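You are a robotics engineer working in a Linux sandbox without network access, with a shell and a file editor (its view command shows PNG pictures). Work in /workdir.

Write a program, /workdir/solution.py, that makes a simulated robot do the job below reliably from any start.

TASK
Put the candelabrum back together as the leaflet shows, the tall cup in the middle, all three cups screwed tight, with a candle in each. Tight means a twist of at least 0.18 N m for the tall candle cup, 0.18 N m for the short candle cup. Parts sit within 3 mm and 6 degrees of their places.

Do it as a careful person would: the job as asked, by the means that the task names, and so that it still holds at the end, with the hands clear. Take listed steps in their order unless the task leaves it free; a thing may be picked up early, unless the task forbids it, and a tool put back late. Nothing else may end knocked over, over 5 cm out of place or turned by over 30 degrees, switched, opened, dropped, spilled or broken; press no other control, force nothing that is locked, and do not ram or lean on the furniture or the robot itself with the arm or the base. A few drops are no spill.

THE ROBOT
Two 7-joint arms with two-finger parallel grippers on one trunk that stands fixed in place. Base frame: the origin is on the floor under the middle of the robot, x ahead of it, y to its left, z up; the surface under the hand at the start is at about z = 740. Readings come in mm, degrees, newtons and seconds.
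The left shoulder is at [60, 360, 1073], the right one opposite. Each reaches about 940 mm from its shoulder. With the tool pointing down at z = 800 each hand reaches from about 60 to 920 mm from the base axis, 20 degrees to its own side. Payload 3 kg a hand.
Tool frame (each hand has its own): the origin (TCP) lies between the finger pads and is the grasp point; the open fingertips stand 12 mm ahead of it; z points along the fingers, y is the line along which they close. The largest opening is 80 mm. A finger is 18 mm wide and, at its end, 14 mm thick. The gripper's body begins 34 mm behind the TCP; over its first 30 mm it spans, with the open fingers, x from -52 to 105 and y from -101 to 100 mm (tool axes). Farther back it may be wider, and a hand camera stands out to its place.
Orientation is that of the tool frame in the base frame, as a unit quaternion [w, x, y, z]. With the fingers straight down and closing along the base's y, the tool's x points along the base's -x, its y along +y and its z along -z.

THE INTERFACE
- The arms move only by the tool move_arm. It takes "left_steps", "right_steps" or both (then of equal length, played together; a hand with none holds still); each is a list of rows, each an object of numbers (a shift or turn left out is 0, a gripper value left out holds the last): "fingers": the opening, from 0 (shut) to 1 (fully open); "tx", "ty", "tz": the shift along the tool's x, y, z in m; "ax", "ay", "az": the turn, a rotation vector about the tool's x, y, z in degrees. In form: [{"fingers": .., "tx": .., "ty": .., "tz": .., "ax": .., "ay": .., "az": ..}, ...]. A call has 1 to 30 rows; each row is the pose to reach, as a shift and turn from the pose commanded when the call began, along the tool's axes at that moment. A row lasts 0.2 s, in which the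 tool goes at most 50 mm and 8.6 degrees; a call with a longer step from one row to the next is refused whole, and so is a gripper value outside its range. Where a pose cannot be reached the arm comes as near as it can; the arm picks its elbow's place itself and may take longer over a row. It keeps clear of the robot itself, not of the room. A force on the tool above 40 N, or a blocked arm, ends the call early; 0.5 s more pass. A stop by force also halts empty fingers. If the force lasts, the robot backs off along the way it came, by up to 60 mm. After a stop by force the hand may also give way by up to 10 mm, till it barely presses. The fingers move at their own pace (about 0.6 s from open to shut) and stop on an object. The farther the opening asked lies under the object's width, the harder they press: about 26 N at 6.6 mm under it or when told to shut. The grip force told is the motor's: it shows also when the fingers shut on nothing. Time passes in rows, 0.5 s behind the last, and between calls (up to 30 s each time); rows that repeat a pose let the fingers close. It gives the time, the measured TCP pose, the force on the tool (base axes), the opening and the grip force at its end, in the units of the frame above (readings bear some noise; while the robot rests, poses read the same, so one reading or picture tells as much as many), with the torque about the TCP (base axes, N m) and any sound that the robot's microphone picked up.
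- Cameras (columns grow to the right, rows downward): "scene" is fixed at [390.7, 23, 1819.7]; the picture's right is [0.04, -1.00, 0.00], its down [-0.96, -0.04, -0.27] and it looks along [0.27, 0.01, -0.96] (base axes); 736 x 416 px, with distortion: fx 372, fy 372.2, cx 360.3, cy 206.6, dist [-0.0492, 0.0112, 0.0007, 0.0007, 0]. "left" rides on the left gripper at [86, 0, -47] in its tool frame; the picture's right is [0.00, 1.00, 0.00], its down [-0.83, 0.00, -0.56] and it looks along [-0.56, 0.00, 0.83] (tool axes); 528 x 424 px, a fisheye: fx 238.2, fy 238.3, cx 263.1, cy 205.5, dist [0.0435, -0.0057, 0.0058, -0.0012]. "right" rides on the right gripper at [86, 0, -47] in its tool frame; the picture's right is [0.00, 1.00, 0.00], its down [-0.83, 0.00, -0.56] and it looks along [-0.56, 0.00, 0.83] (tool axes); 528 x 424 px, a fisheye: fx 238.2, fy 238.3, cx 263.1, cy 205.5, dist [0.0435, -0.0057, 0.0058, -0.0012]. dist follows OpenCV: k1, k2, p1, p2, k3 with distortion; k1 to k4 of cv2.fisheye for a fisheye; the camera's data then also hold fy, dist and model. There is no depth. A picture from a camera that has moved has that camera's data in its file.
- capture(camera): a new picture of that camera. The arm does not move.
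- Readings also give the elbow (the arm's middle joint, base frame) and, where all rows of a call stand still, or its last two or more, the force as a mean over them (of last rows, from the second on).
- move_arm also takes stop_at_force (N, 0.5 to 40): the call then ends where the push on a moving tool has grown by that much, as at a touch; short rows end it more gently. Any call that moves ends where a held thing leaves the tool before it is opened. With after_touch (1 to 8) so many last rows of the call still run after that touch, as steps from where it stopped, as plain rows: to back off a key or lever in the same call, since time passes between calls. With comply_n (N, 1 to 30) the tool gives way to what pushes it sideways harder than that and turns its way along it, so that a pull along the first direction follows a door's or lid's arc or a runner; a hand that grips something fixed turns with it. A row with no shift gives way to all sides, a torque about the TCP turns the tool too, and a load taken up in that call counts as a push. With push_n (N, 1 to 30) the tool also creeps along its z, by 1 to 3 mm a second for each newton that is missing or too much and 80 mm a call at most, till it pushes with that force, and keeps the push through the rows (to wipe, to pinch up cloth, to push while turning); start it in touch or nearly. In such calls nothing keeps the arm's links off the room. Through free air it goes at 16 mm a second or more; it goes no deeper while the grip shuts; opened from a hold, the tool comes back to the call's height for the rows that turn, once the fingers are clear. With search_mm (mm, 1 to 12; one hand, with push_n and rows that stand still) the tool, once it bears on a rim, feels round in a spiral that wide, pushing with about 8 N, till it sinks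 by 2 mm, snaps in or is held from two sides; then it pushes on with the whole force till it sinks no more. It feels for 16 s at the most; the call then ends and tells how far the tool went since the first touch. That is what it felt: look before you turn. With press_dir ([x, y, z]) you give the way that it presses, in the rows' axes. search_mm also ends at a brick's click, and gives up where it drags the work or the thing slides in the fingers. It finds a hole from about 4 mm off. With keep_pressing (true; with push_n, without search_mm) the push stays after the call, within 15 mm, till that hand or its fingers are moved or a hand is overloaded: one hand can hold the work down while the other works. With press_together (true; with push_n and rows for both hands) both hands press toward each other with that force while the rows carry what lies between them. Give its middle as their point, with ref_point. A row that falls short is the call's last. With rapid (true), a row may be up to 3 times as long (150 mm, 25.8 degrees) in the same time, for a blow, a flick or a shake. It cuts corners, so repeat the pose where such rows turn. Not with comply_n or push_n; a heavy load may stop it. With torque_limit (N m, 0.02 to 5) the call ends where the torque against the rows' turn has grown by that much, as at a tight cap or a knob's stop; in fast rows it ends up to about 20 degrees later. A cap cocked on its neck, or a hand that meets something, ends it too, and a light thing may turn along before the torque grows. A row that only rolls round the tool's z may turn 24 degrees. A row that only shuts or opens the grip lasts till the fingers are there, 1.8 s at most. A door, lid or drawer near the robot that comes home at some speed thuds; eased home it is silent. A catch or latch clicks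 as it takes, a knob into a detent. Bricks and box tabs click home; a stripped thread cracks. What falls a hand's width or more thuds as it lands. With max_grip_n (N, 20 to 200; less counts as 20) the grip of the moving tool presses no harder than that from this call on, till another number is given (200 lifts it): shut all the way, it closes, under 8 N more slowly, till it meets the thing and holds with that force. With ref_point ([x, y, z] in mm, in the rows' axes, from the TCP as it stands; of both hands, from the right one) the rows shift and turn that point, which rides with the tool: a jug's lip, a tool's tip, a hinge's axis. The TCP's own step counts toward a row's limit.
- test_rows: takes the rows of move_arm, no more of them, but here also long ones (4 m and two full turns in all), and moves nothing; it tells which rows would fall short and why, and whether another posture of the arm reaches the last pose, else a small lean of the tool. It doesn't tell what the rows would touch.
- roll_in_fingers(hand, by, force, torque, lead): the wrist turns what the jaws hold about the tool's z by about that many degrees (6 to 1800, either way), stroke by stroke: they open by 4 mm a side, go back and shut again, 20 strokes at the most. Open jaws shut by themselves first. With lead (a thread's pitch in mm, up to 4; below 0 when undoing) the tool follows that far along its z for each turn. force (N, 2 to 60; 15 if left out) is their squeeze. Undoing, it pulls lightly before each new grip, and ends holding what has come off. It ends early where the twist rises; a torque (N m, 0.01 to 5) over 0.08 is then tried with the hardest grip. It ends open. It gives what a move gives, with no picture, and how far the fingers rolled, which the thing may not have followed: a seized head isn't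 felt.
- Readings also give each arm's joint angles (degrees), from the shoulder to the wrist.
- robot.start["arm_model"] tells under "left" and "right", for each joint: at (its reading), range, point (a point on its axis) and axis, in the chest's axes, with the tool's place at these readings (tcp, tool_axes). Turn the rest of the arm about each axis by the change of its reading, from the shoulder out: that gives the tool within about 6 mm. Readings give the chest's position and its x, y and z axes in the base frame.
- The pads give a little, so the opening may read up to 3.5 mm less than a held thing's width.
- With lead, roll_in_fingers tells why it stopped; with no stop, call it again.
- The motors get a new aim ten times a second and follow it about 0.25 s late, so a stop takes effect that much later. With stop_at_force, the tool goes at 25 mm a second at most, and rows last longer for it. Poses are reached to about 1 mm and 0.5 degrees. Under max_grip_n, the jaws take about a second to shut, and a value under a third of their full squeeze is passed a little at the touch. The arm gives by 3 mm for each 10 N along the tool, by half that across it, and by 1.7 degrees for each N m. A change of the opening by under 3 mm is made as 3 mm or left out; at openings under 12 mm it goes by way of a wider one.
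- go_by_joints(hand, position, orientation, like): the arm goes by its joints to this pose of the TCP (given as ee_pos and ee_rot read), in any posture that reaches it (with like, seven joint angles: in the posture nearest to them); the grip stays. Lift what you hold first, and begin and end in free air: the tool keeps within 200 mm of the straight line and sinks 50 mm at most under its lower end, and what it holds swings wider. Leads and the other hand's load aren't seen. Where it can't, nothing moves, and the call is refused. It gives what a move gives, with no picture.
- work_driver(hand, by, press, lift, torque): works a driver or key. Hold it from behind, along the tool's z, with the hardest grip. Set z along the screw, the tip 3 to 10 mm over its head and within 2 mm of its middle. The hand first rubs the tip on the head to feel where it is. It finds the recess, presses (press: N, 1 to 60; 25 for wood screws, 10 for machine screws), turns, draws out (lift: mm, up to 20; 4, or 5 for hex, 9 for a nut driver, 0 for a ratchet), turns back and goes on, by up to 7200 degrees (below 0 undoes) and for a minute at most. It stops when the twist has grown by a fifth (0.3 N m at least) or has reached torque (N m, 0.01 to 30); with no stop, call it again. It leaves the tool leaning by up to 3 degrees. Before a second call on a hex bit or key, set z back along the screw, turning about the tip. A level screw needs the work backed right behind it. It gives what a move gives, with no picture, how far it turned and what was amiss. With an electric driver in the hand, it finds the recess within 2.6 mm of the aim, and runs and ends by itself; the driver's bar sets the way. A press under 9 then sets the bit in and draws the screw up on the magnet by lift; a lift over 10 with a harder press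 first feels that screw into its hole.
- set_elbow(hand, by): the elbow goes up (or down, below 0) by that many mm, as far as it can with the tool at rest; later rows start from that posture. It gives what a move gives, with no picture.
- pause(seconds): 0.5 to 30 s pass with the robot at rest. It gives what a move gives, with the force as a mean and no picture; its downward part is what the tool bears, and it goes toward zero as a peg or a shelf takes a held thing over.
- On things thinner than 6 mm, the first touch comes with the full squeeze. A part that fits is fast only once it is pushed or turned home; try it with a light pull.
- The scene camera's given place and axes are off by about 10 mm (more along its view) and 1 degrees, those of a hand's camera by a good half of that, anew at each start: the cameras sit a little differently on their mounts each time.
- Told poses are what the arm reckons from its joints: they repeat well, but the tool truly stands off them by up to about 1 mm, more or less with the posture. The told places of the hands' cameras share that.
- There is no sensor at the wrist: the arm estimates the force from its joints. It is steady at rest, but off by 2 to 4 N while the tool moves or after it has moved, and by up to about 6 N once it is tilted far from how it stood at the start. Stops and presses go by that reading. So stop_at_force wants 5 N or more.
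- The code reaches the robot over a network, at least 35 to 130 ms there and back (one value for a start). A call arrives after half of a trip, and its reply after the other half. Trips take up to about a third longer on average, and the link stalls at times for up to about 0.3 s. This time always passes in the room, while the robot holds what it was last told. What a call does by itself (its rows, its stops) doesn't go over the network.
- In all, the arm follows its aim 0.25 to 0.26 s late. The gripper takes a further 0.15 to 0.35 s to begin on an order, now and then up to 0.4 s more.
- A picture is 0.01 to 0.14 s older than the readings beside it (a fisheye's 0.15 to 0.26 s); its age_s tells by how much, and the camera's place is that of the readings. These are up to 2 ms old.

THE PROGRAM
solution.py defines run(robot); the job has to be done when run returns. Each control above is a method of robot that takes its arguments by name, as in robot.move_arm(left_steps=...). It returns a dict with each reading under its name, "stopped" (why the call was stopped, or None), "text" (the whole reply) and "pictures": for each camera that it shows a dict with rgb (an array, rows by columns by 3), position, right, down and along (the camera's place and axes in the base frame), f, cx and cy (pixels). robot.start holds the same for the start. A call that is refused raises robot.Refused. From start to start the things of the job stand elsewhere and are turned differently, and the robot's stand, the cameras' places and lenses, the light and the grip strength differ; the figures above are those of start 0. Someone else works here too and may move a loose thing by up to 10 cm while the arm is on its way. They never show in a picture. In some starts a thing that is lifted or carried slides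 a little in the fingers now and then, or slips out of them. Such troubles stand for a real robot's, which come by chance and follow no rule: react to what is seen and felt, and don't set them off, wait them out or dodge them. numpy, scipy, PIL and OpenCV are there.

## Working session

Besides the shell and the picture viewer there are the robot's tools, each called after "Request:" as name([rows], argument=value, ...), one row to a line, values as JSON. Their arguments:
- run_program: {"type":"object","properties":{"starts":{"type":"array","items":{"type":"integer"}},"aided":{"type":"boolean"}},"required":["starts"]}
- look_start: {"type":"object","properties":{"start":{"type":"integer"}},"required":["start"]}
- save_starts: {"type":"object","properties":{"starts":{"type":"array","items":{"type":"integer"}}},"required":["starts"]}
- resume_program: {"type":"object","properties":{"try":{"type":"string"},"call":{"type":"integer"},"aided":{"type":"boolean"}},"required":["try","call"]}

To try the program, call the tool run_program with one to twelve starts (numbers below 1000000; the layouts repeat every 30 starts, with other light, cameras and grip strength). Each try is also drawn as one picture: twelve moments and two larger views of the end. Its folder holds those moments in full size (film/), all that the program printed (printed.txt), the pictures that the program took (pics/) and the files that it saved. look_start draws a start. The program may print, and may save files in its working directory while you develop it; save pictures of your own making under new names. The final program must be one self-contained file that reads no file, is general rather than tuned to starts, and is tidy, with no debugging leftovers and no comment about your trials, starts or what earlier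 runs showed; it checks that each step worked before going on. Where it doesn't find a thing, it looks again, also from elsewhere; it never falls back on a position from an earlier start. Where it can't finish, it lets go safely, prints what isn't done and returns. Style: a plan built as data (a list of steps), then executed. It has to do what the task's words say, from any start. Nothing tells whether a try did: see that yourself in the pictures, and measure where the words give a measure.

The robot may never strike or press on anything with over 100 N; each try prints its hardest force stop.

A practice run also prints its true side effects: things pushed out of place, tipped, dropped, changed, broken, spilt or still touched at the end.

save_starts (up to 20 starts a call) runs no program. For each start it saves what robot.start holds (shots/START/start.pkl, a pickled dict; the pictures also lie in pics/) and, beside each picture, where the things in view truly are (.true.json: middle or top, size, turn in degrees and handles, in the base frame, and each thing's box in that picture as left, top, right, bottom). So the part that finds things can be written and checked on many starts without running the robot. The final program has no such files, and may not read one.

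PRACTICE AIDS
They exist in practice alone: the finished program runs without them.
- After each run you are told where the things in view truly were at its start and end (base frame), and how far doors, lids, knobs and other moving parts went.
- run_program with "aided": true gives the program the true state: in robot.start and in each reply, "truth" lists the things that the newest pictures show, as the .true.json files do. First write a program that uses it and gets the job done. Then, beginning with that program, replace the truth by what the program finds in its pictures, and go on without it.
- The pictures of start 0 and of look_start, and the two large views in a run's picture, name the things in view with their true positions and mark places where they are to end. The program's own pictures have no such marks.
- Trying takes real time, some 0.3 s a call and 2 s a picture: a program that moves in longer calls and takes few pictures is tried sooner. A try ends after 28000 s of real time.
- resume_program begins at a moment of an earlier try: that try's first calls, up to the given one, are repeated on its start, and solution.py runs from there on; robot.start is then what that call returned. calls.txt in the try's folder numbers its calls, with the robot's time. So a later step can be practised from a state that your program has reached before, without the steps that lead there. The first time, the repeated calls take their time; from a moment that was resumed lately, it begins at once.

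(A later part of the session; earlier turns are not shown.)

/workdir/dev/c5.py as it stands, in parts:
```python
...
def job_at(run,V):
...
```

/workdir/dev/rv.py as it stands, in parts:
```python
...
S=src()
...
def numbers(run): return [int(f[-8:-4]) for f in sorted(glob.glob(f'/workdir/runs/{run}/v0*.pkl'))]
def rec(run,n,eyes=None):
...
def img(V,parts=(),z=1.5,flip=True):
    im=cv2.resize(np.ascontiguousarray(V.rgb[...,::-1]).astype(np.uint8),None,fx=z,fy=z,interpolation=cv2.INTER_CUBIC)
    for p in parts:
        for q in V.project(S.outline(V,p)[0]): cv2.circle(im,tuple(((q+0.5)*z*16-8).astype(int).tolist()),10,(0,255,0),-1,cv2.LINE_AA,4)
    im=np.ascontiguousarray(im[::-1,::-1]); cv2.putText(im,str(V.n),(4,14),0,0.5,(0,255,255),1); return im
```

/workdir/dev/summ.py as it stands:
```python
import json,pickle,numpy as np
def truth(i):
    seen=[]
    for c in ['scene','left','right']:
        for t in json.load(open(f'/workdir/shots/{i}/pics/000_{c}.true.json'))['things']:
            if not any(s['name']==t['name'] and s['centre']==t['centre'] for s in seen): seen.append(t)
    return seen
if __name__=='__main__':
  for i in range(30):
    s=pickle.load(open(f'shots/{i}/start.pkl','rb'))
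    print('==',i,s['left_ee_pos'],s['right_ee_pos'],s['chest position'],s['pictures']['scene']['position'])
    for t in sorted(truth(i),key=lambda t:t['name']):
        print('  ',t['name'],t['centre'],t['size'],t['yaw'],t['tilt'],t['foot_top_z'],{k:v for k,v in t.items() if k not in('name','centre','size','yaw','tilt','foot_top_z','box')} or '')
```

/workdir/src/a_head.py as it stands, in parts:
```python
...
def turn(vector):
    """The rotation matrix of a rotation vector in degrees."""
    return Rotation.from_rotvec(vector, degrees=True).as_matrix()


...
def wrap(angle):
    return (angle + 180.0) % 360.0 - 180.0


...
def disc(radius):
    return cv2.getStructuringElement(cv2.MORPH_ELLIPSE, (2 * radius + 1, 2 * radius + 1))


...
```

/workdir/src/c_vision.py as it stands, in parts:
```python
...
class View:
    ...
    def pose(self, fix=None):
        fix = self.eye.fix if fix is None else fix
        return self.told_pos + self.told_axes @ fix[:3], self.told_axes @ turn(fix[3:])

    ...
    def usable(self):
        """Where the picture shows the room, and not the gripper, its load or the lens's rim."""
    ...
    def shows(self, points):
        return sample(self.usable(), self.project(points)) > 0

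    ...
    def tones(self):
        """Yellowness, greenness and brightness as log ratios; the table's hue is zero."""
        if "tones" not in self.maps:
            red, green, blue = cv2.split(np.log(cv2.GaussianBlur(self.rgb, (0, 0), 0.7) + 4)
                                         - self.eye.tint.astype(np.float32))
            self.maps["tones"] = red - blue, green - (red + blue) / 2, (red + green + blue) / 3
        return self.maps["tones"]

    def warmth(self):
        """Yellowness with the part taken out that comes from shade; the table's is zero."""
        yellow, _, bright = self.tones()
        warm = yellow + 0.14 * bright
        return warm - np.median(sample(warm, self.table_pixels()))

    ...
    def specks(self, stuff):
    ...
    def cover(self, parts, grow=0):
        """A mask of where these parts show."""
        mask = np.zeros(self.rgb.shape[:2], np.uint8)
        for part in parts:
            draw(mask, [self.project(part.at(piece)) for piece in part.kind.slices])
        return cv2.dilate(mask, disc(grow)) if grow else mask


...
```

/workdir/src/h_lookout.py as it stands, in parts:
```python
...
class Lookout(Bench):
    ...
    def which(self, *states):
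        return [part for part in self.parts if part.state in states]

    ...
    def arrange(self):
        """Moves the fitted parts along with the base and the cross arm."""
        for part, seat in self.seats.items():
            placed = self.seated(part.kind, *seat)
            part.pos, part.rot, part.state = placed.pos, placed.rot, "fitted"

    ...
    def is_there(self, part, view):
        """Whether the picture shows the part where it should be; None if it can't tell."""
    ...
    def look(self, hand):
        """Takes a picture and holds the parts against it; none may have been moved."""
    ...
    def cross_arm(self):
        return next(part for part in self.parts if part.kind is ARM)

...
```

```bash
cd /workdir && export OMP_NUM_THREADS=1 && cat dev/tr.py dev/tv.py dev/mont.py && ls runs/013_start5 | head -20 && cat > dev/c6.py <<'E'
import sys; sys.path.insert(0,'/workdir/dev')
from c5 import *
ims=[]
for run,n in [('013_start5',121),('013_start5',183),('013_start5',191),('013_start2',173),('013_start0',203),('013_start0',218)]:
    V=rec(run,n); J,h=job_at(run,V); t={t['name']:t for t in V.truth}
    J.swing+=S.wrap(2*(t['cross arm']['yaw']-J.swing))/2; J.arrange()
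    a=img(V,[J.cross_arm()],1.0)
    sp=V.specks('brass')[::-1,::-1]
    b=a.copy(); b[sp]=(0.5*b[sp]+[127,0,127]).astype(np.uint8)
    ims+= [a,b]
cv2.imwrite('/workdir/out/a.png',np.vstack([np.hstack(ims[i:i+4]) for i in range(0,12,4)]))
E
python dev/c6.py
```

```text
import json,sys,pickle; sys.path.insert(0,'/workdir/dev')
from tv import *
def trace(run): return [json.loads(l) for l in open(f'/workdir/runs/{run}/trace.jsonl')]
import sys,pickle,json,glob,time; sys.path.insert(0,'/workdir/dev')
from mont import mont
from summ import truth
def src(*names):
    g={'__name__':'sol'}
    import types; m=types.ModuleType('sol'); sys.modules['sol']=m
    for f in sorted(glob.glob('/workdir/src/*.py')):
        if not names or f.split('/')[-1][0] in names: exec(compile(open(f).read(),f,'exec'),m.__dict__)
    return m
import numpy as np,cv2
from scipy.spatial.transform import Rotation
def qmat(q): return Rotation.from_quat([q[1],q[2],q[3],q[0]]).as_matrix()
def loadview(S,eye,run,n,h=None,opening=80):
    p=pickle.load(open(f'/workdir/runs/{run}/{n}.pkl','rb'))['pic']
    A=np.array([p[k] for k in('right','down','along')]).T
    M=np.array([[0,1,0],[-0.8263,0,-0.5632],[-0.5632,0,0.8263]]).T
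    R=A@M.T
    return S.View(eye,p,np.array(p['position'])-R@[86,0,-47],R,opening)
def survey(S,st):
    eyes={h:S.Eye() for h in('left','right')}
    V={'right':[loadview(S,eyes['right'],f'009_start{st}',f's{k}','right') for k in range(5)],'left':[loadview(S,eyes['left'],f'009_start{st}',f's{k}','left') for k in range(6,13)]}
    for h in V: eyes[h].tint=np.median([v.table_tint() for v in V[h]],0)
    return eyes,V
STARTS=[1,3,7,9,11,12,15,16,20,25,26,29]
def overlay(S,v,parts,z=4,pad=14,label='',centre=None,size=None):
    px=np.vstack([v.project(p.at(p.kind.points)) for p in parts]); c=(px.min(0)+px.max(0))/2
    size=size or (px.max(0)-px.min(0)).max()+2*pad
    z=z if z>0 else -z/size
    M=np.array([[-z,0,z*(c[0]+size/2)],[0,-z,z*(c[1]+size/2)]])
    im=cv2.warpAffine(np.ascontiguousarray(v.rgb[...,::-1]).astype(np.uint8),M,(int(size*z),int(size*z)),flags=cv2.INTER_CUBIC)
    for p in parts:
        P,N,off,cl=S.measure(v,p,2)
        for q,o,k in zip(v.project(P),off,cl):
            u=M@[q[0],q[1],1]; cv2.circle(im,(int(u[0]*16),int(u[1]*16)),16,(0,255,0) if k>0.5 and abs(o)<1 else (255,0,255),-1,cv2.LINE_AA,4)
    cv2.putText(im,label,(4,14),0,0.45,(0,255,255),1)
    return im
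def true_parts(S,T):
    K={k.name:k for k in S.INVENTORY}; K['dinner candle']=S.CANDLE
    out=[]
    for t in T:
        k=K.get(t['name'])
        if k: out.append(S.resting(k,t['centre'],t['yaw']+(180 if t['tilt']>45 else 0),85 if t['tilt']>45 else 0))
    return out
import pickle,cv2,glob,numpy as np,sys
def load(run,n): return pickle.load(open(f'/workdir/runs/{run}/{n}.pkl','rb'))['pic']
def mont(ims,cols,out='/workdir/out/a.png'):
    h=max(i.shape[0] for i in ims); w=max(i.shape[1] for i in ims)
    rows=(len(ims)+cols-1)//cols
    W=np.zeros((rows*h,cols*w,3),np.uint8)
    for k,i in enumerate(ims): W[k//cols*h:k//cols*h+i.shape[0],k%cols*w:k%cols*w+i.shape[1]]=i
    cv2.imwrite(out,W)
def crop(p,box=None,s=1,label=None):
    im=p['rgb'][:,:,::-1]
    if box: im=im[box[1]:box[3],box[0]:box[2]]
    im=cv2.resize(np.ascontiguousarray(im[::-1,::-1]),None,fx=s,fy=s,interpolation=cv2.INTER_CUBIC)
    if label: cv2.putText(im,label,(4,14),0,0.5,(0,255,255),1)
    return im
calls.txt
film
film.png
log.txt
pics
printed.txt
room.pkl
s0003.pkl
s0005.pkl
s0007.pkl
s0009.pkl
s0011.pkl
s0016.pkl
s0018.pkl
s0020.pkl
s0022.pkl
s0024.pkl
s0026.pkl
s0028.pkl
s0030.pkl
```

View /workdir/out/a.png

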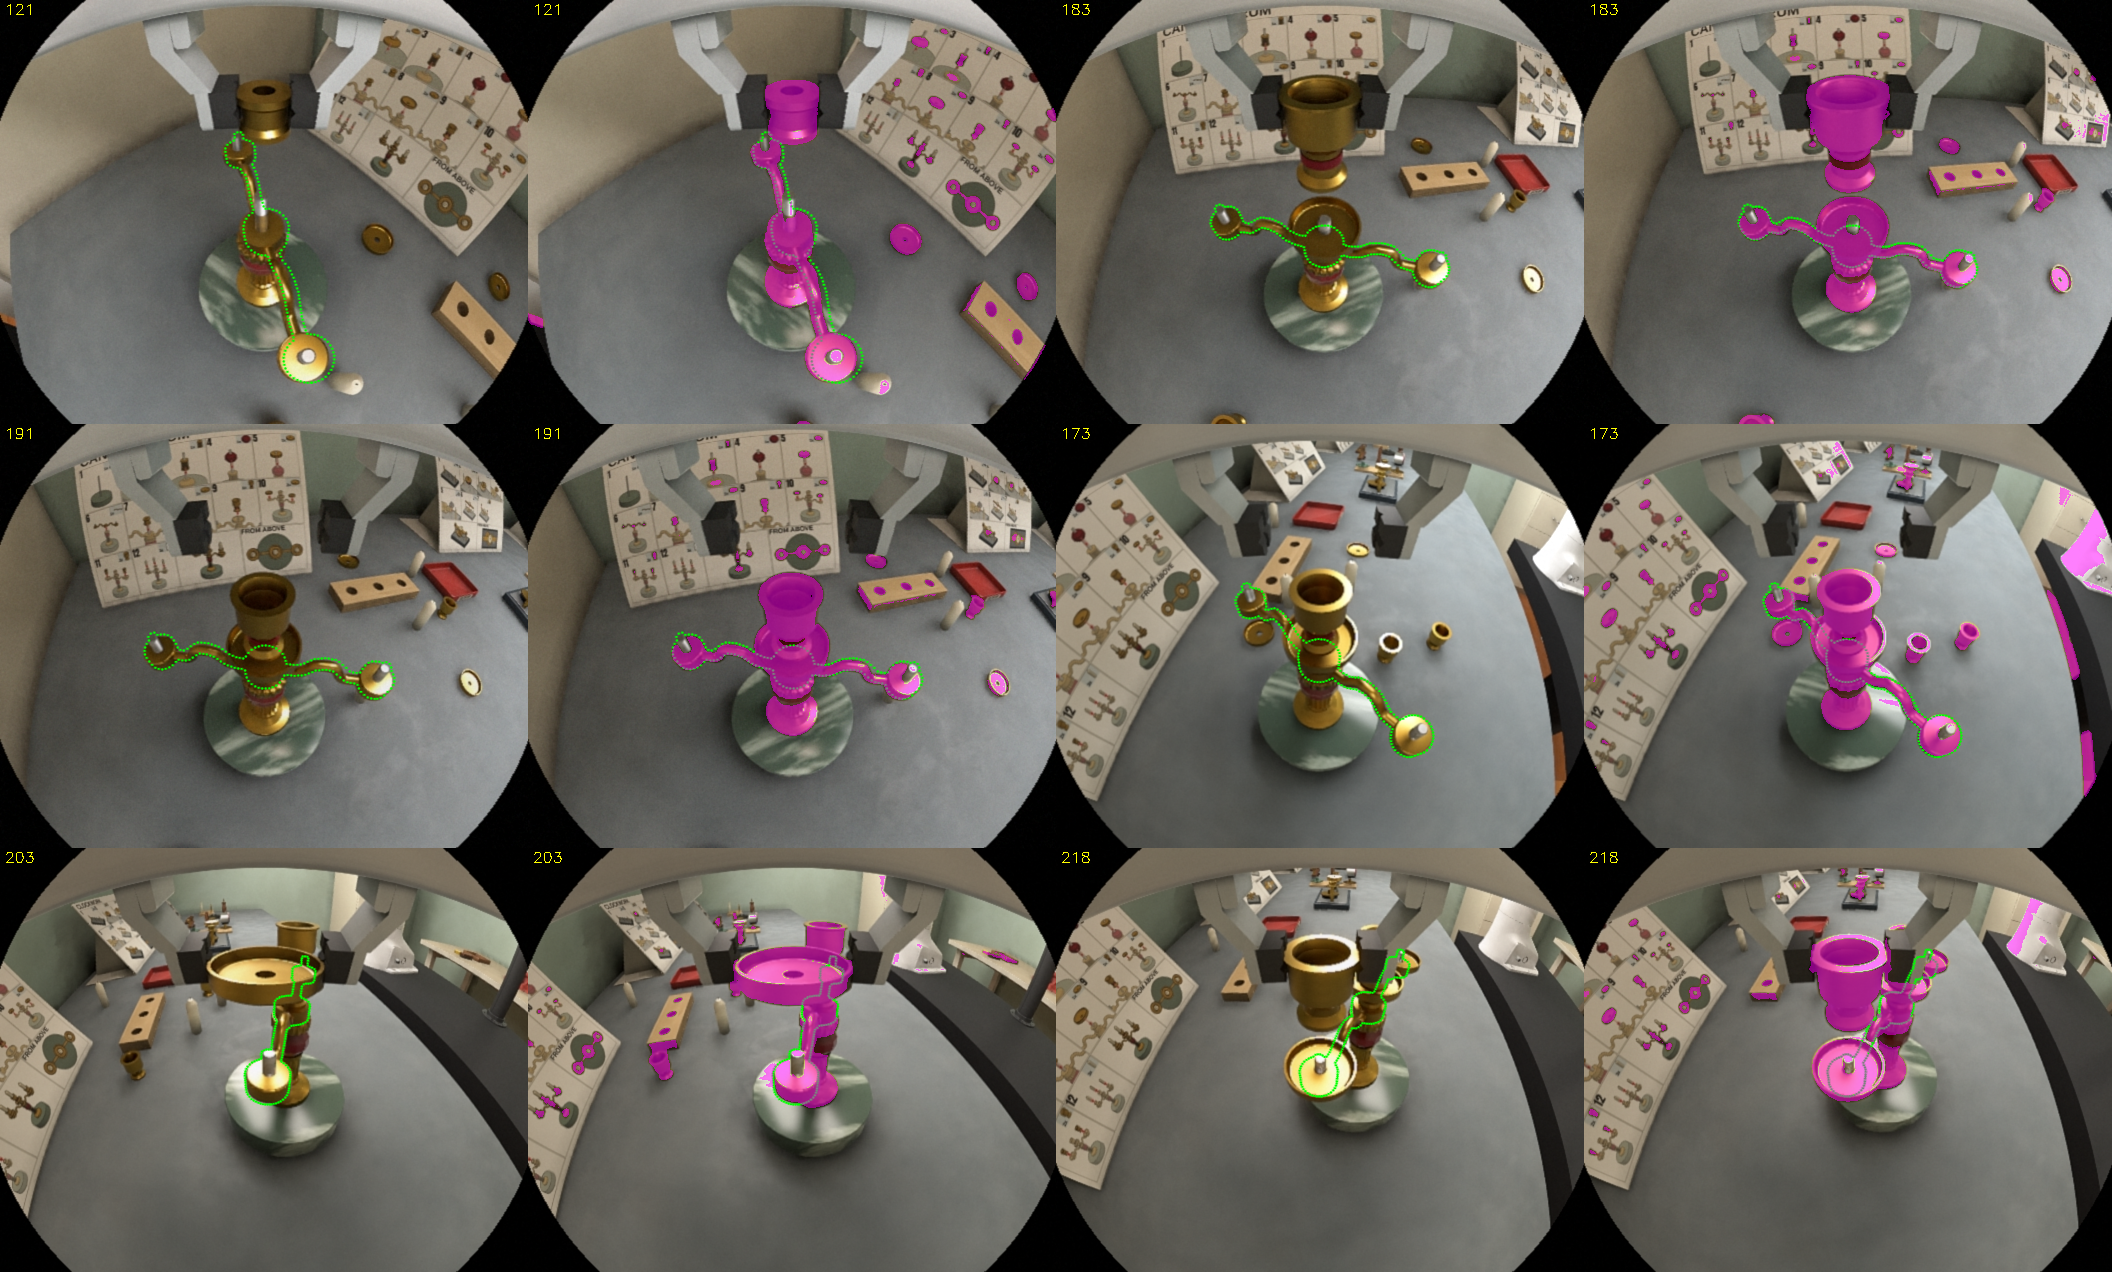

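```bash
cd /workdir && export OMP_NUM_THREADS=1 && cat > dev/c6.py <<'E'
import sys; sys.path.insert(0,'/workdir/dev')
from c5 import *
from dataclasses import replace
for run,n in [('013_start5',121),('013_start5',183),('013_start5',191),('013_start2',173),('013_start0',203),('013_start0',218)]:
    V=rec(run,n); J,h=job_at(run,V); t={t['name']:t for t in V.truth}
    J.swing+=S.wrap(2*(t['cross arm']['yaw']-J.swing))/2; J.arrange()
    riders=[part for part, (post, _) in J.seats.items() if part.kind is S.ARM or (post != 0 and part.kind.stuff == "brass")]
    others = [part for part in J.which("loose", "fitted") if part not in (J.base, *riders)]
    votes = V.votes("brass", V.cover(others, 1))
    def count(by):
        spin, foot = S.turn(by * S.UP), J.base.pos
        shown = votes[V.cover([replace(part, pos=foot + spin @ (part.pos - foot), rot=spin @ part.rot) for part in riders]) > 0]
        return int(shown.sum()), int(np.abs(shown).sum())
    print(run,n,J.is_there(J.base,V),[count(b) for b in (-12,-6,-3,0,3,6,12)], [(p.kind.name,p.state) for p in others if V.cover([p]).sum()>8000])
E
python dev/c6.py
```

```text
013_start5 121 True [(-1718, 3426), (374, 3632), (1656, 3808), (1488, 3994), (339, 4229), (-989, 4425), (-2818, 4630)] []
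013_start5 183 True [(-2048, 2946), (-262, 2756), (797, 2753), (1306, 2840), (584, 2920), (-370, 3074), (-1959, 3321)] []
013_start5 191 True [(-2086, 3200), (-333, 3013), (639, 3061), (1252, 3126), (690, 3216), (-372, 3308), (-1998, 3530)] []
013_start2 173 True [(-1507, 3365), (-6, 3506), (1103, 3535), (1697, 3477), (714, 3458), (-442, 3382), (-2128, 3228)] []
013_start0 203 True [(-1182, 2290), (-439, 1765), (-49, 1335), (73, 907), (105, 493), (-99, 165), (-572, 600)] []
013_start0 218 None [(-94, 4112), (1206, 3952), (1842, 3798), (2430, 3580), (2286, 3312), (1681, 2985), (183, 2505)] []
```

```bash
cd /workdir && export OMP_NUM_THREADS=1 && cat > dev/c6.py <<'E'
import sys; sys.path.insert(0,'/workdir/dev')
from c5 import *
import cProfile,pstats
for run,n in [('013_start5',167),('013_start0',147)]:
    V=rec(run,n); J,h=job_at(run,V)
    pr=cProfile.Profile(); pr.enable()
    try: J.look(h)
    except S.Upset as e: print(e)
    pr.disable(); pstats.Stats(pr).sort_stats('tottime').print_stats(4)
E
python dev/c6.py | grep -v '^$'
```

```text
         24377 function calls (24369 primitive calls) in 47.410 seconds
   Ordered by: internal time
   List reduced from 187 to 4 due to restriction <4>
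   ncalls  tottime  percall  cumtime  percall filename:lineno(function)
       14   47.240    3.374   47.240    3.374 {morphologyEx}
      308    0.042    0.000    0.042    0.000 {method 'reduce' of 'numpy.ufunc' objects}
      768    0.012    0.000    0.029    0.000 /workdir/src/c_vision.py:46(project)
        4    0.010    0.002    0.010    0.002 {built-in method scipy.ndimage._nd_image.binary_erosion2}
the drip pan isn't where it was
         27994 function calls in 8.886 seconds
   Ordered by: internal time
   List reduced from 182 to 4 due to restriction <4>
   ncalls  tottime  percall  cumtime  percall filename:lineno(function)
       12    8.744    0.729    8.744    0.729 {morphologyEx}
      306    0.030    0.000    0.030    0.000 {method 'reduce' of 'numpy.ufunc' objects}
      906    0.012    0.000    0.030    0.000 /workdir/src/c_vision.py:46(project)
        4    0.011    0.003    0.011    0.003 {built-in method scipy.ndimage._nd_image.binary_erosion2}
```

```bash
cd /workdir && export OMP_NUM_THREADS=1 && cat > dev/c6.py <<'E'
import sys; sys.path.insert(0,'/workdir/dev')
from c5 import *
for run in ['013_start0','013_start2','013_start5','013_start9']:
    rows=[]
    for n in numbers(run)[12:]:
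        V=rec(run,n)
        for p in V.parts:
            if p.kind is S.CANDLE and p.state=='loose' and V.shows(p.at(p.kind.points)).mean()>0.95 and np.linalg.norm(p.middle-V.pose()[0])<260:
                c=V.cover([p]); inn=cv2.erode(c,S.disc(2))>0; out=(V.cover([p],10)>0)&(V.cover([p],3)==0)&(V.usable()>0)
                w=V.warmth(); y=V.tones()[0]
                rows.append([n,np.linalg.norm(p.middle-V.pose()[0]),*np.percentile(w[inn],[10,50]),*np.percentile(y[inn],[50,90]),*np.percentile(w[out],[50,80]),np.mean((w[inn]>0.1)&(y[inn]<0.6))])
    print(run); print(np.array(rows)[::max(1,len(rows)//8)])
E
python dev/c6.py
```

```text
013_start0
[[110.   194.99   0.13   0.26   0.26   0.31   0.     0.02   0.95]
 [126.   232.35   0.16   0.21   0.13   0.2   -0.03  -0.02   1.  ]
 [129.   232.24   0.2    0.24   0.15   0.21  -0.03  -0.02   1.  ]
 [131.    81.24   0.18   0.23   0.15   0.17  -0.03   0.13   0.96]]
013_start2
[[181.   242.9    0.2    0.25   0.2    0.24  -0.01   0.     1.  ]]
013_start5
[[ 71.   257.16   0.2    0.25   0.21   0.27   0.     0.01   1.  ]
 [ 76.   257.82   0.19   0.25   0.2    0.27   0.     0.01   1.  ]
 [112.   257.84   0.2    0.26   0.21   0.3    0.     0.23   1.  ]
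 [121.   257.21   0.2    0.25   0.21   0.28   0.01   0.02   1.  ]
 [127.   255.7    0.18   0.25   0.2    0.29   0.     0.02   1.  ]
 [145.   186.8    0.14   0.22   0.18   0.23  -0.02   0.     0.98]
 [199.   241.96   0.18   0.27   0.2    0.27  -0.     0.01   0.99]
 [207.   243.45   0.18   0.22   0.17   0.19  -0.04  -0.03   1.  ]
 [213.   245.24   0.17   0.22   0.16   0.19  -0.04  -0.03   1.  ]]
013_start9
[]
```

```bash
cd /workdir && cat solution.py; ls runs; for r in runs/016*; do cat $r/printed.txt | cut -c1-260 | head -70; done; grep roll runs/013_start0/trace.jsonl | python -c "
import sys,json
for l in sys.stdin:
    r=json.loads(l); print(r['stopped'],r['text'],r['kw'],r['left_ee_pos'],[k for k in r if not k.startswith(('left','right'))])"
```

```text
import numpy as np, cv2, pickle, time, os
from scipy.spatial.transform import Rotation as Rot
def qmat(q): return Rot.from_quat([q[1],q[2],q[3],q[0]]).as_matrix()
def mquat(R):
    x,y,z,w=Rot.from_matrix(R).as_quat(); return [float(w),float(x),float(y),float(z)]
def rv(v): return Rot.from_rotvec(np.radians(v)).as_matrix()
DOWN=np.diag([-1.,1.,-1.])
def down(yaw=0,pitch=0): return rv([0,0,yaw])@rv([0,-pitch,0])@DOWN
class Bot:
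    def __init__(s,robot):
        s.r=robot; s.last=robot.start
        s.cmd={h:s.meas(h) for h in('left','right')}
    def meas(s,h): return np.array(s.last[h+'_ee_pos'],float),qmat(s.last[h+'_ee_rot'])
    def rows(s,h,poses,fingers=None):
        p0,R0=s.cmd[h]; out=[]
        for p,R in poses:
            t=R0.T@(p-p0)/1000; a=np.degrees(Rot.from_matrix(R0.T@R).as_rotvec())
            d=dict(tx=t[0],ty=t[1],tz=t[2],ax=a[0],ay=a[1],az=a[2])
            if fingers is not None: d['fingers']=fingers
            out.append({k:float(v) for k,v in d.items()})
        return out
    def go(s,h,p,R=None,fingers=None,step=45,astep=8,**kw):
        p=np.array(p,float); p0,R0=s.cmd[h]; R=R0 if R is None else R
        w=Rot.from_matrix(R0.T@R).as_rotvec()
        n=max(1,int(np.ceil(max(np.linalg.norm(p-p0)/step,np.degrees(np.linalg.norm(w))/astep))))
        poses=[(p0+(p-p0)*k/n,R0@Rot.from_rotvec(w*k/n).as_matrix()) for k in range(1,n+1)]
        while poses:
            ch,poses=poses[:20],poses[20:]
            s.last=s.r.move_arm(**{h+'_steps':s.rows(h,ch,fingers)},**kw)
            if s.last['stopped']:
                s.cmd[h]=s.meas(h); break
            s.cmd[h]=ch[-1]
        return s.last
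    def cap(s,h,name=None):
        r=s.r.capture(camera=h); p=r['pictures'][h]
        if name: pickle.dump({'pic':p,'read':{k:v for k,v in r.items() if k not in('pictures',)}},open(name+'.pkl','wb'))
        return p
def brief(b,h,tag=''):
    r=b.last
    extra=[l[:150] for l in r['text'].split('\n') if not l.startswith(('left','right','chest','t:','stops so'))]
    print(tag,'t',r['t'],'pos',r[h+'_ee_pos'],'F',r[h+'_ft_force'],'T',r[h+'_ft_torque'],'w',r[h+'_gripper_width'],r[h+'_gripper_force'],extra)
def sync(b,h): b.cmd[h]=b.meas(h)
def grip(b,h,f,**kw):
    b.last=b.r.move_arm(**{h+'_steps':[{'fingers':f}]},**kw); return b.last
def tr(r,name): return [t for t in r['truth'] if t['name']==name]
def show(b,names=None):
    r=b.r.capture(camera='scene')
    for t in r['truth']:
        if names is None or t['name'] in names: print('   ',t['name'],t['centre'],t['yaw'],t['tilt'],t['foot_top_z'],{k:v for k,v in t.items() if k not in('name','centre','size','yaw','tilt','foot_top_z','box')} or '')

def where(b,h,name,near):
    r=b.r.capture(camera=h)
    c=tr(r,name)
    if not c: c=tr(b.r.capture(camera='scene'),name)
    return min(c,key=lambda t:np.hypot(*(np.array(t['centre'][:2])-near)))
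def fine(b,h,p):
    b.go(h,p); e=np.array(p)-b.meas(h)[0]; b.go(h,b.cmd[h][0]+e)
def pick(b,h,name,xy,zg,w,yaw,zs=1000):
    p=b.cmd[h][0]; xy=np.array(xy,float)
    b.go(h,[p[0],p[1],max(zs,p[2])]); b.go(h,[*xy,zs],down(yaw),fingers=min(1,(w+20)/80))
    while True:
        b.go(h,[*xy,zg+45]); t=where(b,h,name,xy); n=np.array(t['centre'][:2])
        if np.hypot(*(n-xy))<2: break
        print('moved',n); xy=n
    b.go(h,[*xy,zg],step=15); grip(b,h,0); brief(b,h,'grip '+name)
    b.go(h,[*xy,zs]); sync(b,h)
def search(b,h,n=6,mm=3):
    b.last=b.r.move_arm(**{h+'_steps':[{}]*3},push_n=n,search_mm=mm); sync(b,h); brief(b,h,'search')
def thread(b,h,name,xy,ztop,bottom,zend,w,yaw,zs=1000):
    b.go(h,[*xy,zs],down(yaw))
    fine(b,h,[*xy,ztop+bottom+4])
    for k in range(4):
        p=b.cmd[h][0]
        b.go(h,[p[0],p[1],zend],step=4,stop_at_force=6); brief(b,h,'insert')
        if not b.last['stopped'] or b.meas(h)[0][2]<zend+4: break
        search(b,h)
        if b.meas(h)[0][2]<zend+4: break
def release(b,h,name,w,zs=1000):
    grip(b,h,min(1,(w+16)/80)); brief(b,h,'open')
    p=b.cmd[h][0]
    b.go(h,[p[0],p[1],p[2]+40]); r=b.r.capture(camera=h)
    print([ (t['name'],t['centre'],t['yaw'],t['tilt'],t['foot_top_z']) for t in r['truth'] if t['name'] in(name,'marble base','cross arm')])
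    b.go(h,[p[0],p[1],zs]); sync(b,h)
def roll(b,h,**kw):
    T=time.time()
    b.last=b.r.roll_in_fingers(hand=h,**kw); sync(b,h); brief(b,h,'roll'); print('   real',time.time()-T,b.last['stopped'],b.last[h+'_joint angles'])
def tell(b,names):
    print([ (t['name'],t['centre'],t['yaw'],t['tilt'],t['foot_top_z']) for t in b.last['truth'] if t['name'] in names and t['centre'][2]>800])

def yaws(robot):
    r=robot.capture(camera='left'); return [t['yaw'] for t in r['truth'] if t['name'] in('marble base','tall candle cup','cross arm')]
def run(robot):
    r=robot.move_arm(left_steps=[{'tz':0.008}]*2)
    for kw in (dict(by=360,force=15,torque=0.25),dict(by=360,force=15,torque=0.25),dict(by=360,force=15,torque=0.3),dict(by=360,force=60,torque=0.3),dict(by=360,force=60,torque=0.4),dict(by=360,force=60,torque=0.6),dict(by=360,force=60)):
        r=robot.roll_in_fingers(hand='left',**kw)
        print(kw,r['t'],r['left_ee_pos'],r['fingers rolled'],r['strokes'],r['stopped'],yaws(robot),[l for l in r['text'].split('\n') if 'sound' in l or 'hear' in l] or '')
    print(r['text'][:200])
003_start0
004_start0
005_start0
006_start0
007_start0
008_start0
009_start1
009_start11
009_start12
009_start15
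009_start16
009_start20
009_start25
009_start26
009_start29
009_start3
009_start7
009_start9
010_start0
010_start1
010_start9
011_start0
011_start1
012_start0
013_start0
013_start2
013_start5
013_start9
014_start0
015_start0
016_start0
{'by': 360, 'force': 15, 'torque': 0.25} 421.9 [528.1, 153.7, 942.5] 111.0 3 the twist at the wrist rose to the torque asked for [-100.0, 67.0, -165.0] 
{'by': 360, 'force': 15, 'torque': 0.25} 435.0 [527.9, 154.0, 942.5] 1.0 2 the twist at the wrist rose to the torque asked for [-100.0, 67.0, -166.0] 
{'by': 360, 'force': 15, 'torque': 0.3} 448.2 [527.7, 155.0, 942.5] 2.0 2 the twist at the wrist rose to the torque asked for [-101.0, 66.0, -171.0] 
{'by': 360, 'force': 60, 'torque': 0.3} 461.2 [527.7, 155.0, 942.6] 1.0 2 the twist at the wrist rose to the torque asked for [-101.0, 66.0, -174.0] 
{'by': 360, 'force': 60, 'torque': 0.4} 474.4 [527.5, 155.1, 942.6] 1.0 2 the twist at the wrist rose to the torque asked for [-102.0, 65.0, 179.0] 
{'by': 360, 'force': 60, 'torque': 0.6} 512.0 [537.7, 148.8, 943.3] 118.0 3 the grip shut on nothing [-120.0, 46.0, 158.0] 
{'by': 360, 'force': 60} 514.1 [537.7, 148.8, 943.3] 0.0 0 the jaws are shut, and hold nothing [-120.0, 46.0, 158.0] 
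t: 514.1
left_ee_pos: [537.7, 148.8, 943.3]
left_ee_rot: [0.001, 0.116, 0.993, -0.006]
left_ft_force: [0.8, 0.2, 0.7]
left_mean force: [0.79, 0.2, 0.7]
left_ft_torque: [-0.04, 0.0, 0.18]
left_gripper_
None ['fingers rolled: 990.0', 'strokes: 7'] {'hand': 'left', 'by': 1440, 'force': 15, 'torque': 0.3, 'lead': 1.25} [528.9, 153.7, 951.0] ['stopped', 't', 'stops so far', 'fingers rolled', 'strokes', 'truth', 'text', 'n', 'call', 'real', 'kw']
the twist at the wrist rose to the torque asked for ['fingers rolled: 223.0', 'strokes: 5', 'stopped: the twist at the wrist rose to the torque asked for'] {'hand': 'left', 'by': 1440, 'force': 15, 'torque': 0.3, 'lead': 1.25} [528.2, 153.8, 952.3] ['stopped', 't', 'stops so far', 'fingers rolled', 'strokes', 'truth', 'text', 'n', 'call', 'real', 'kw']
```

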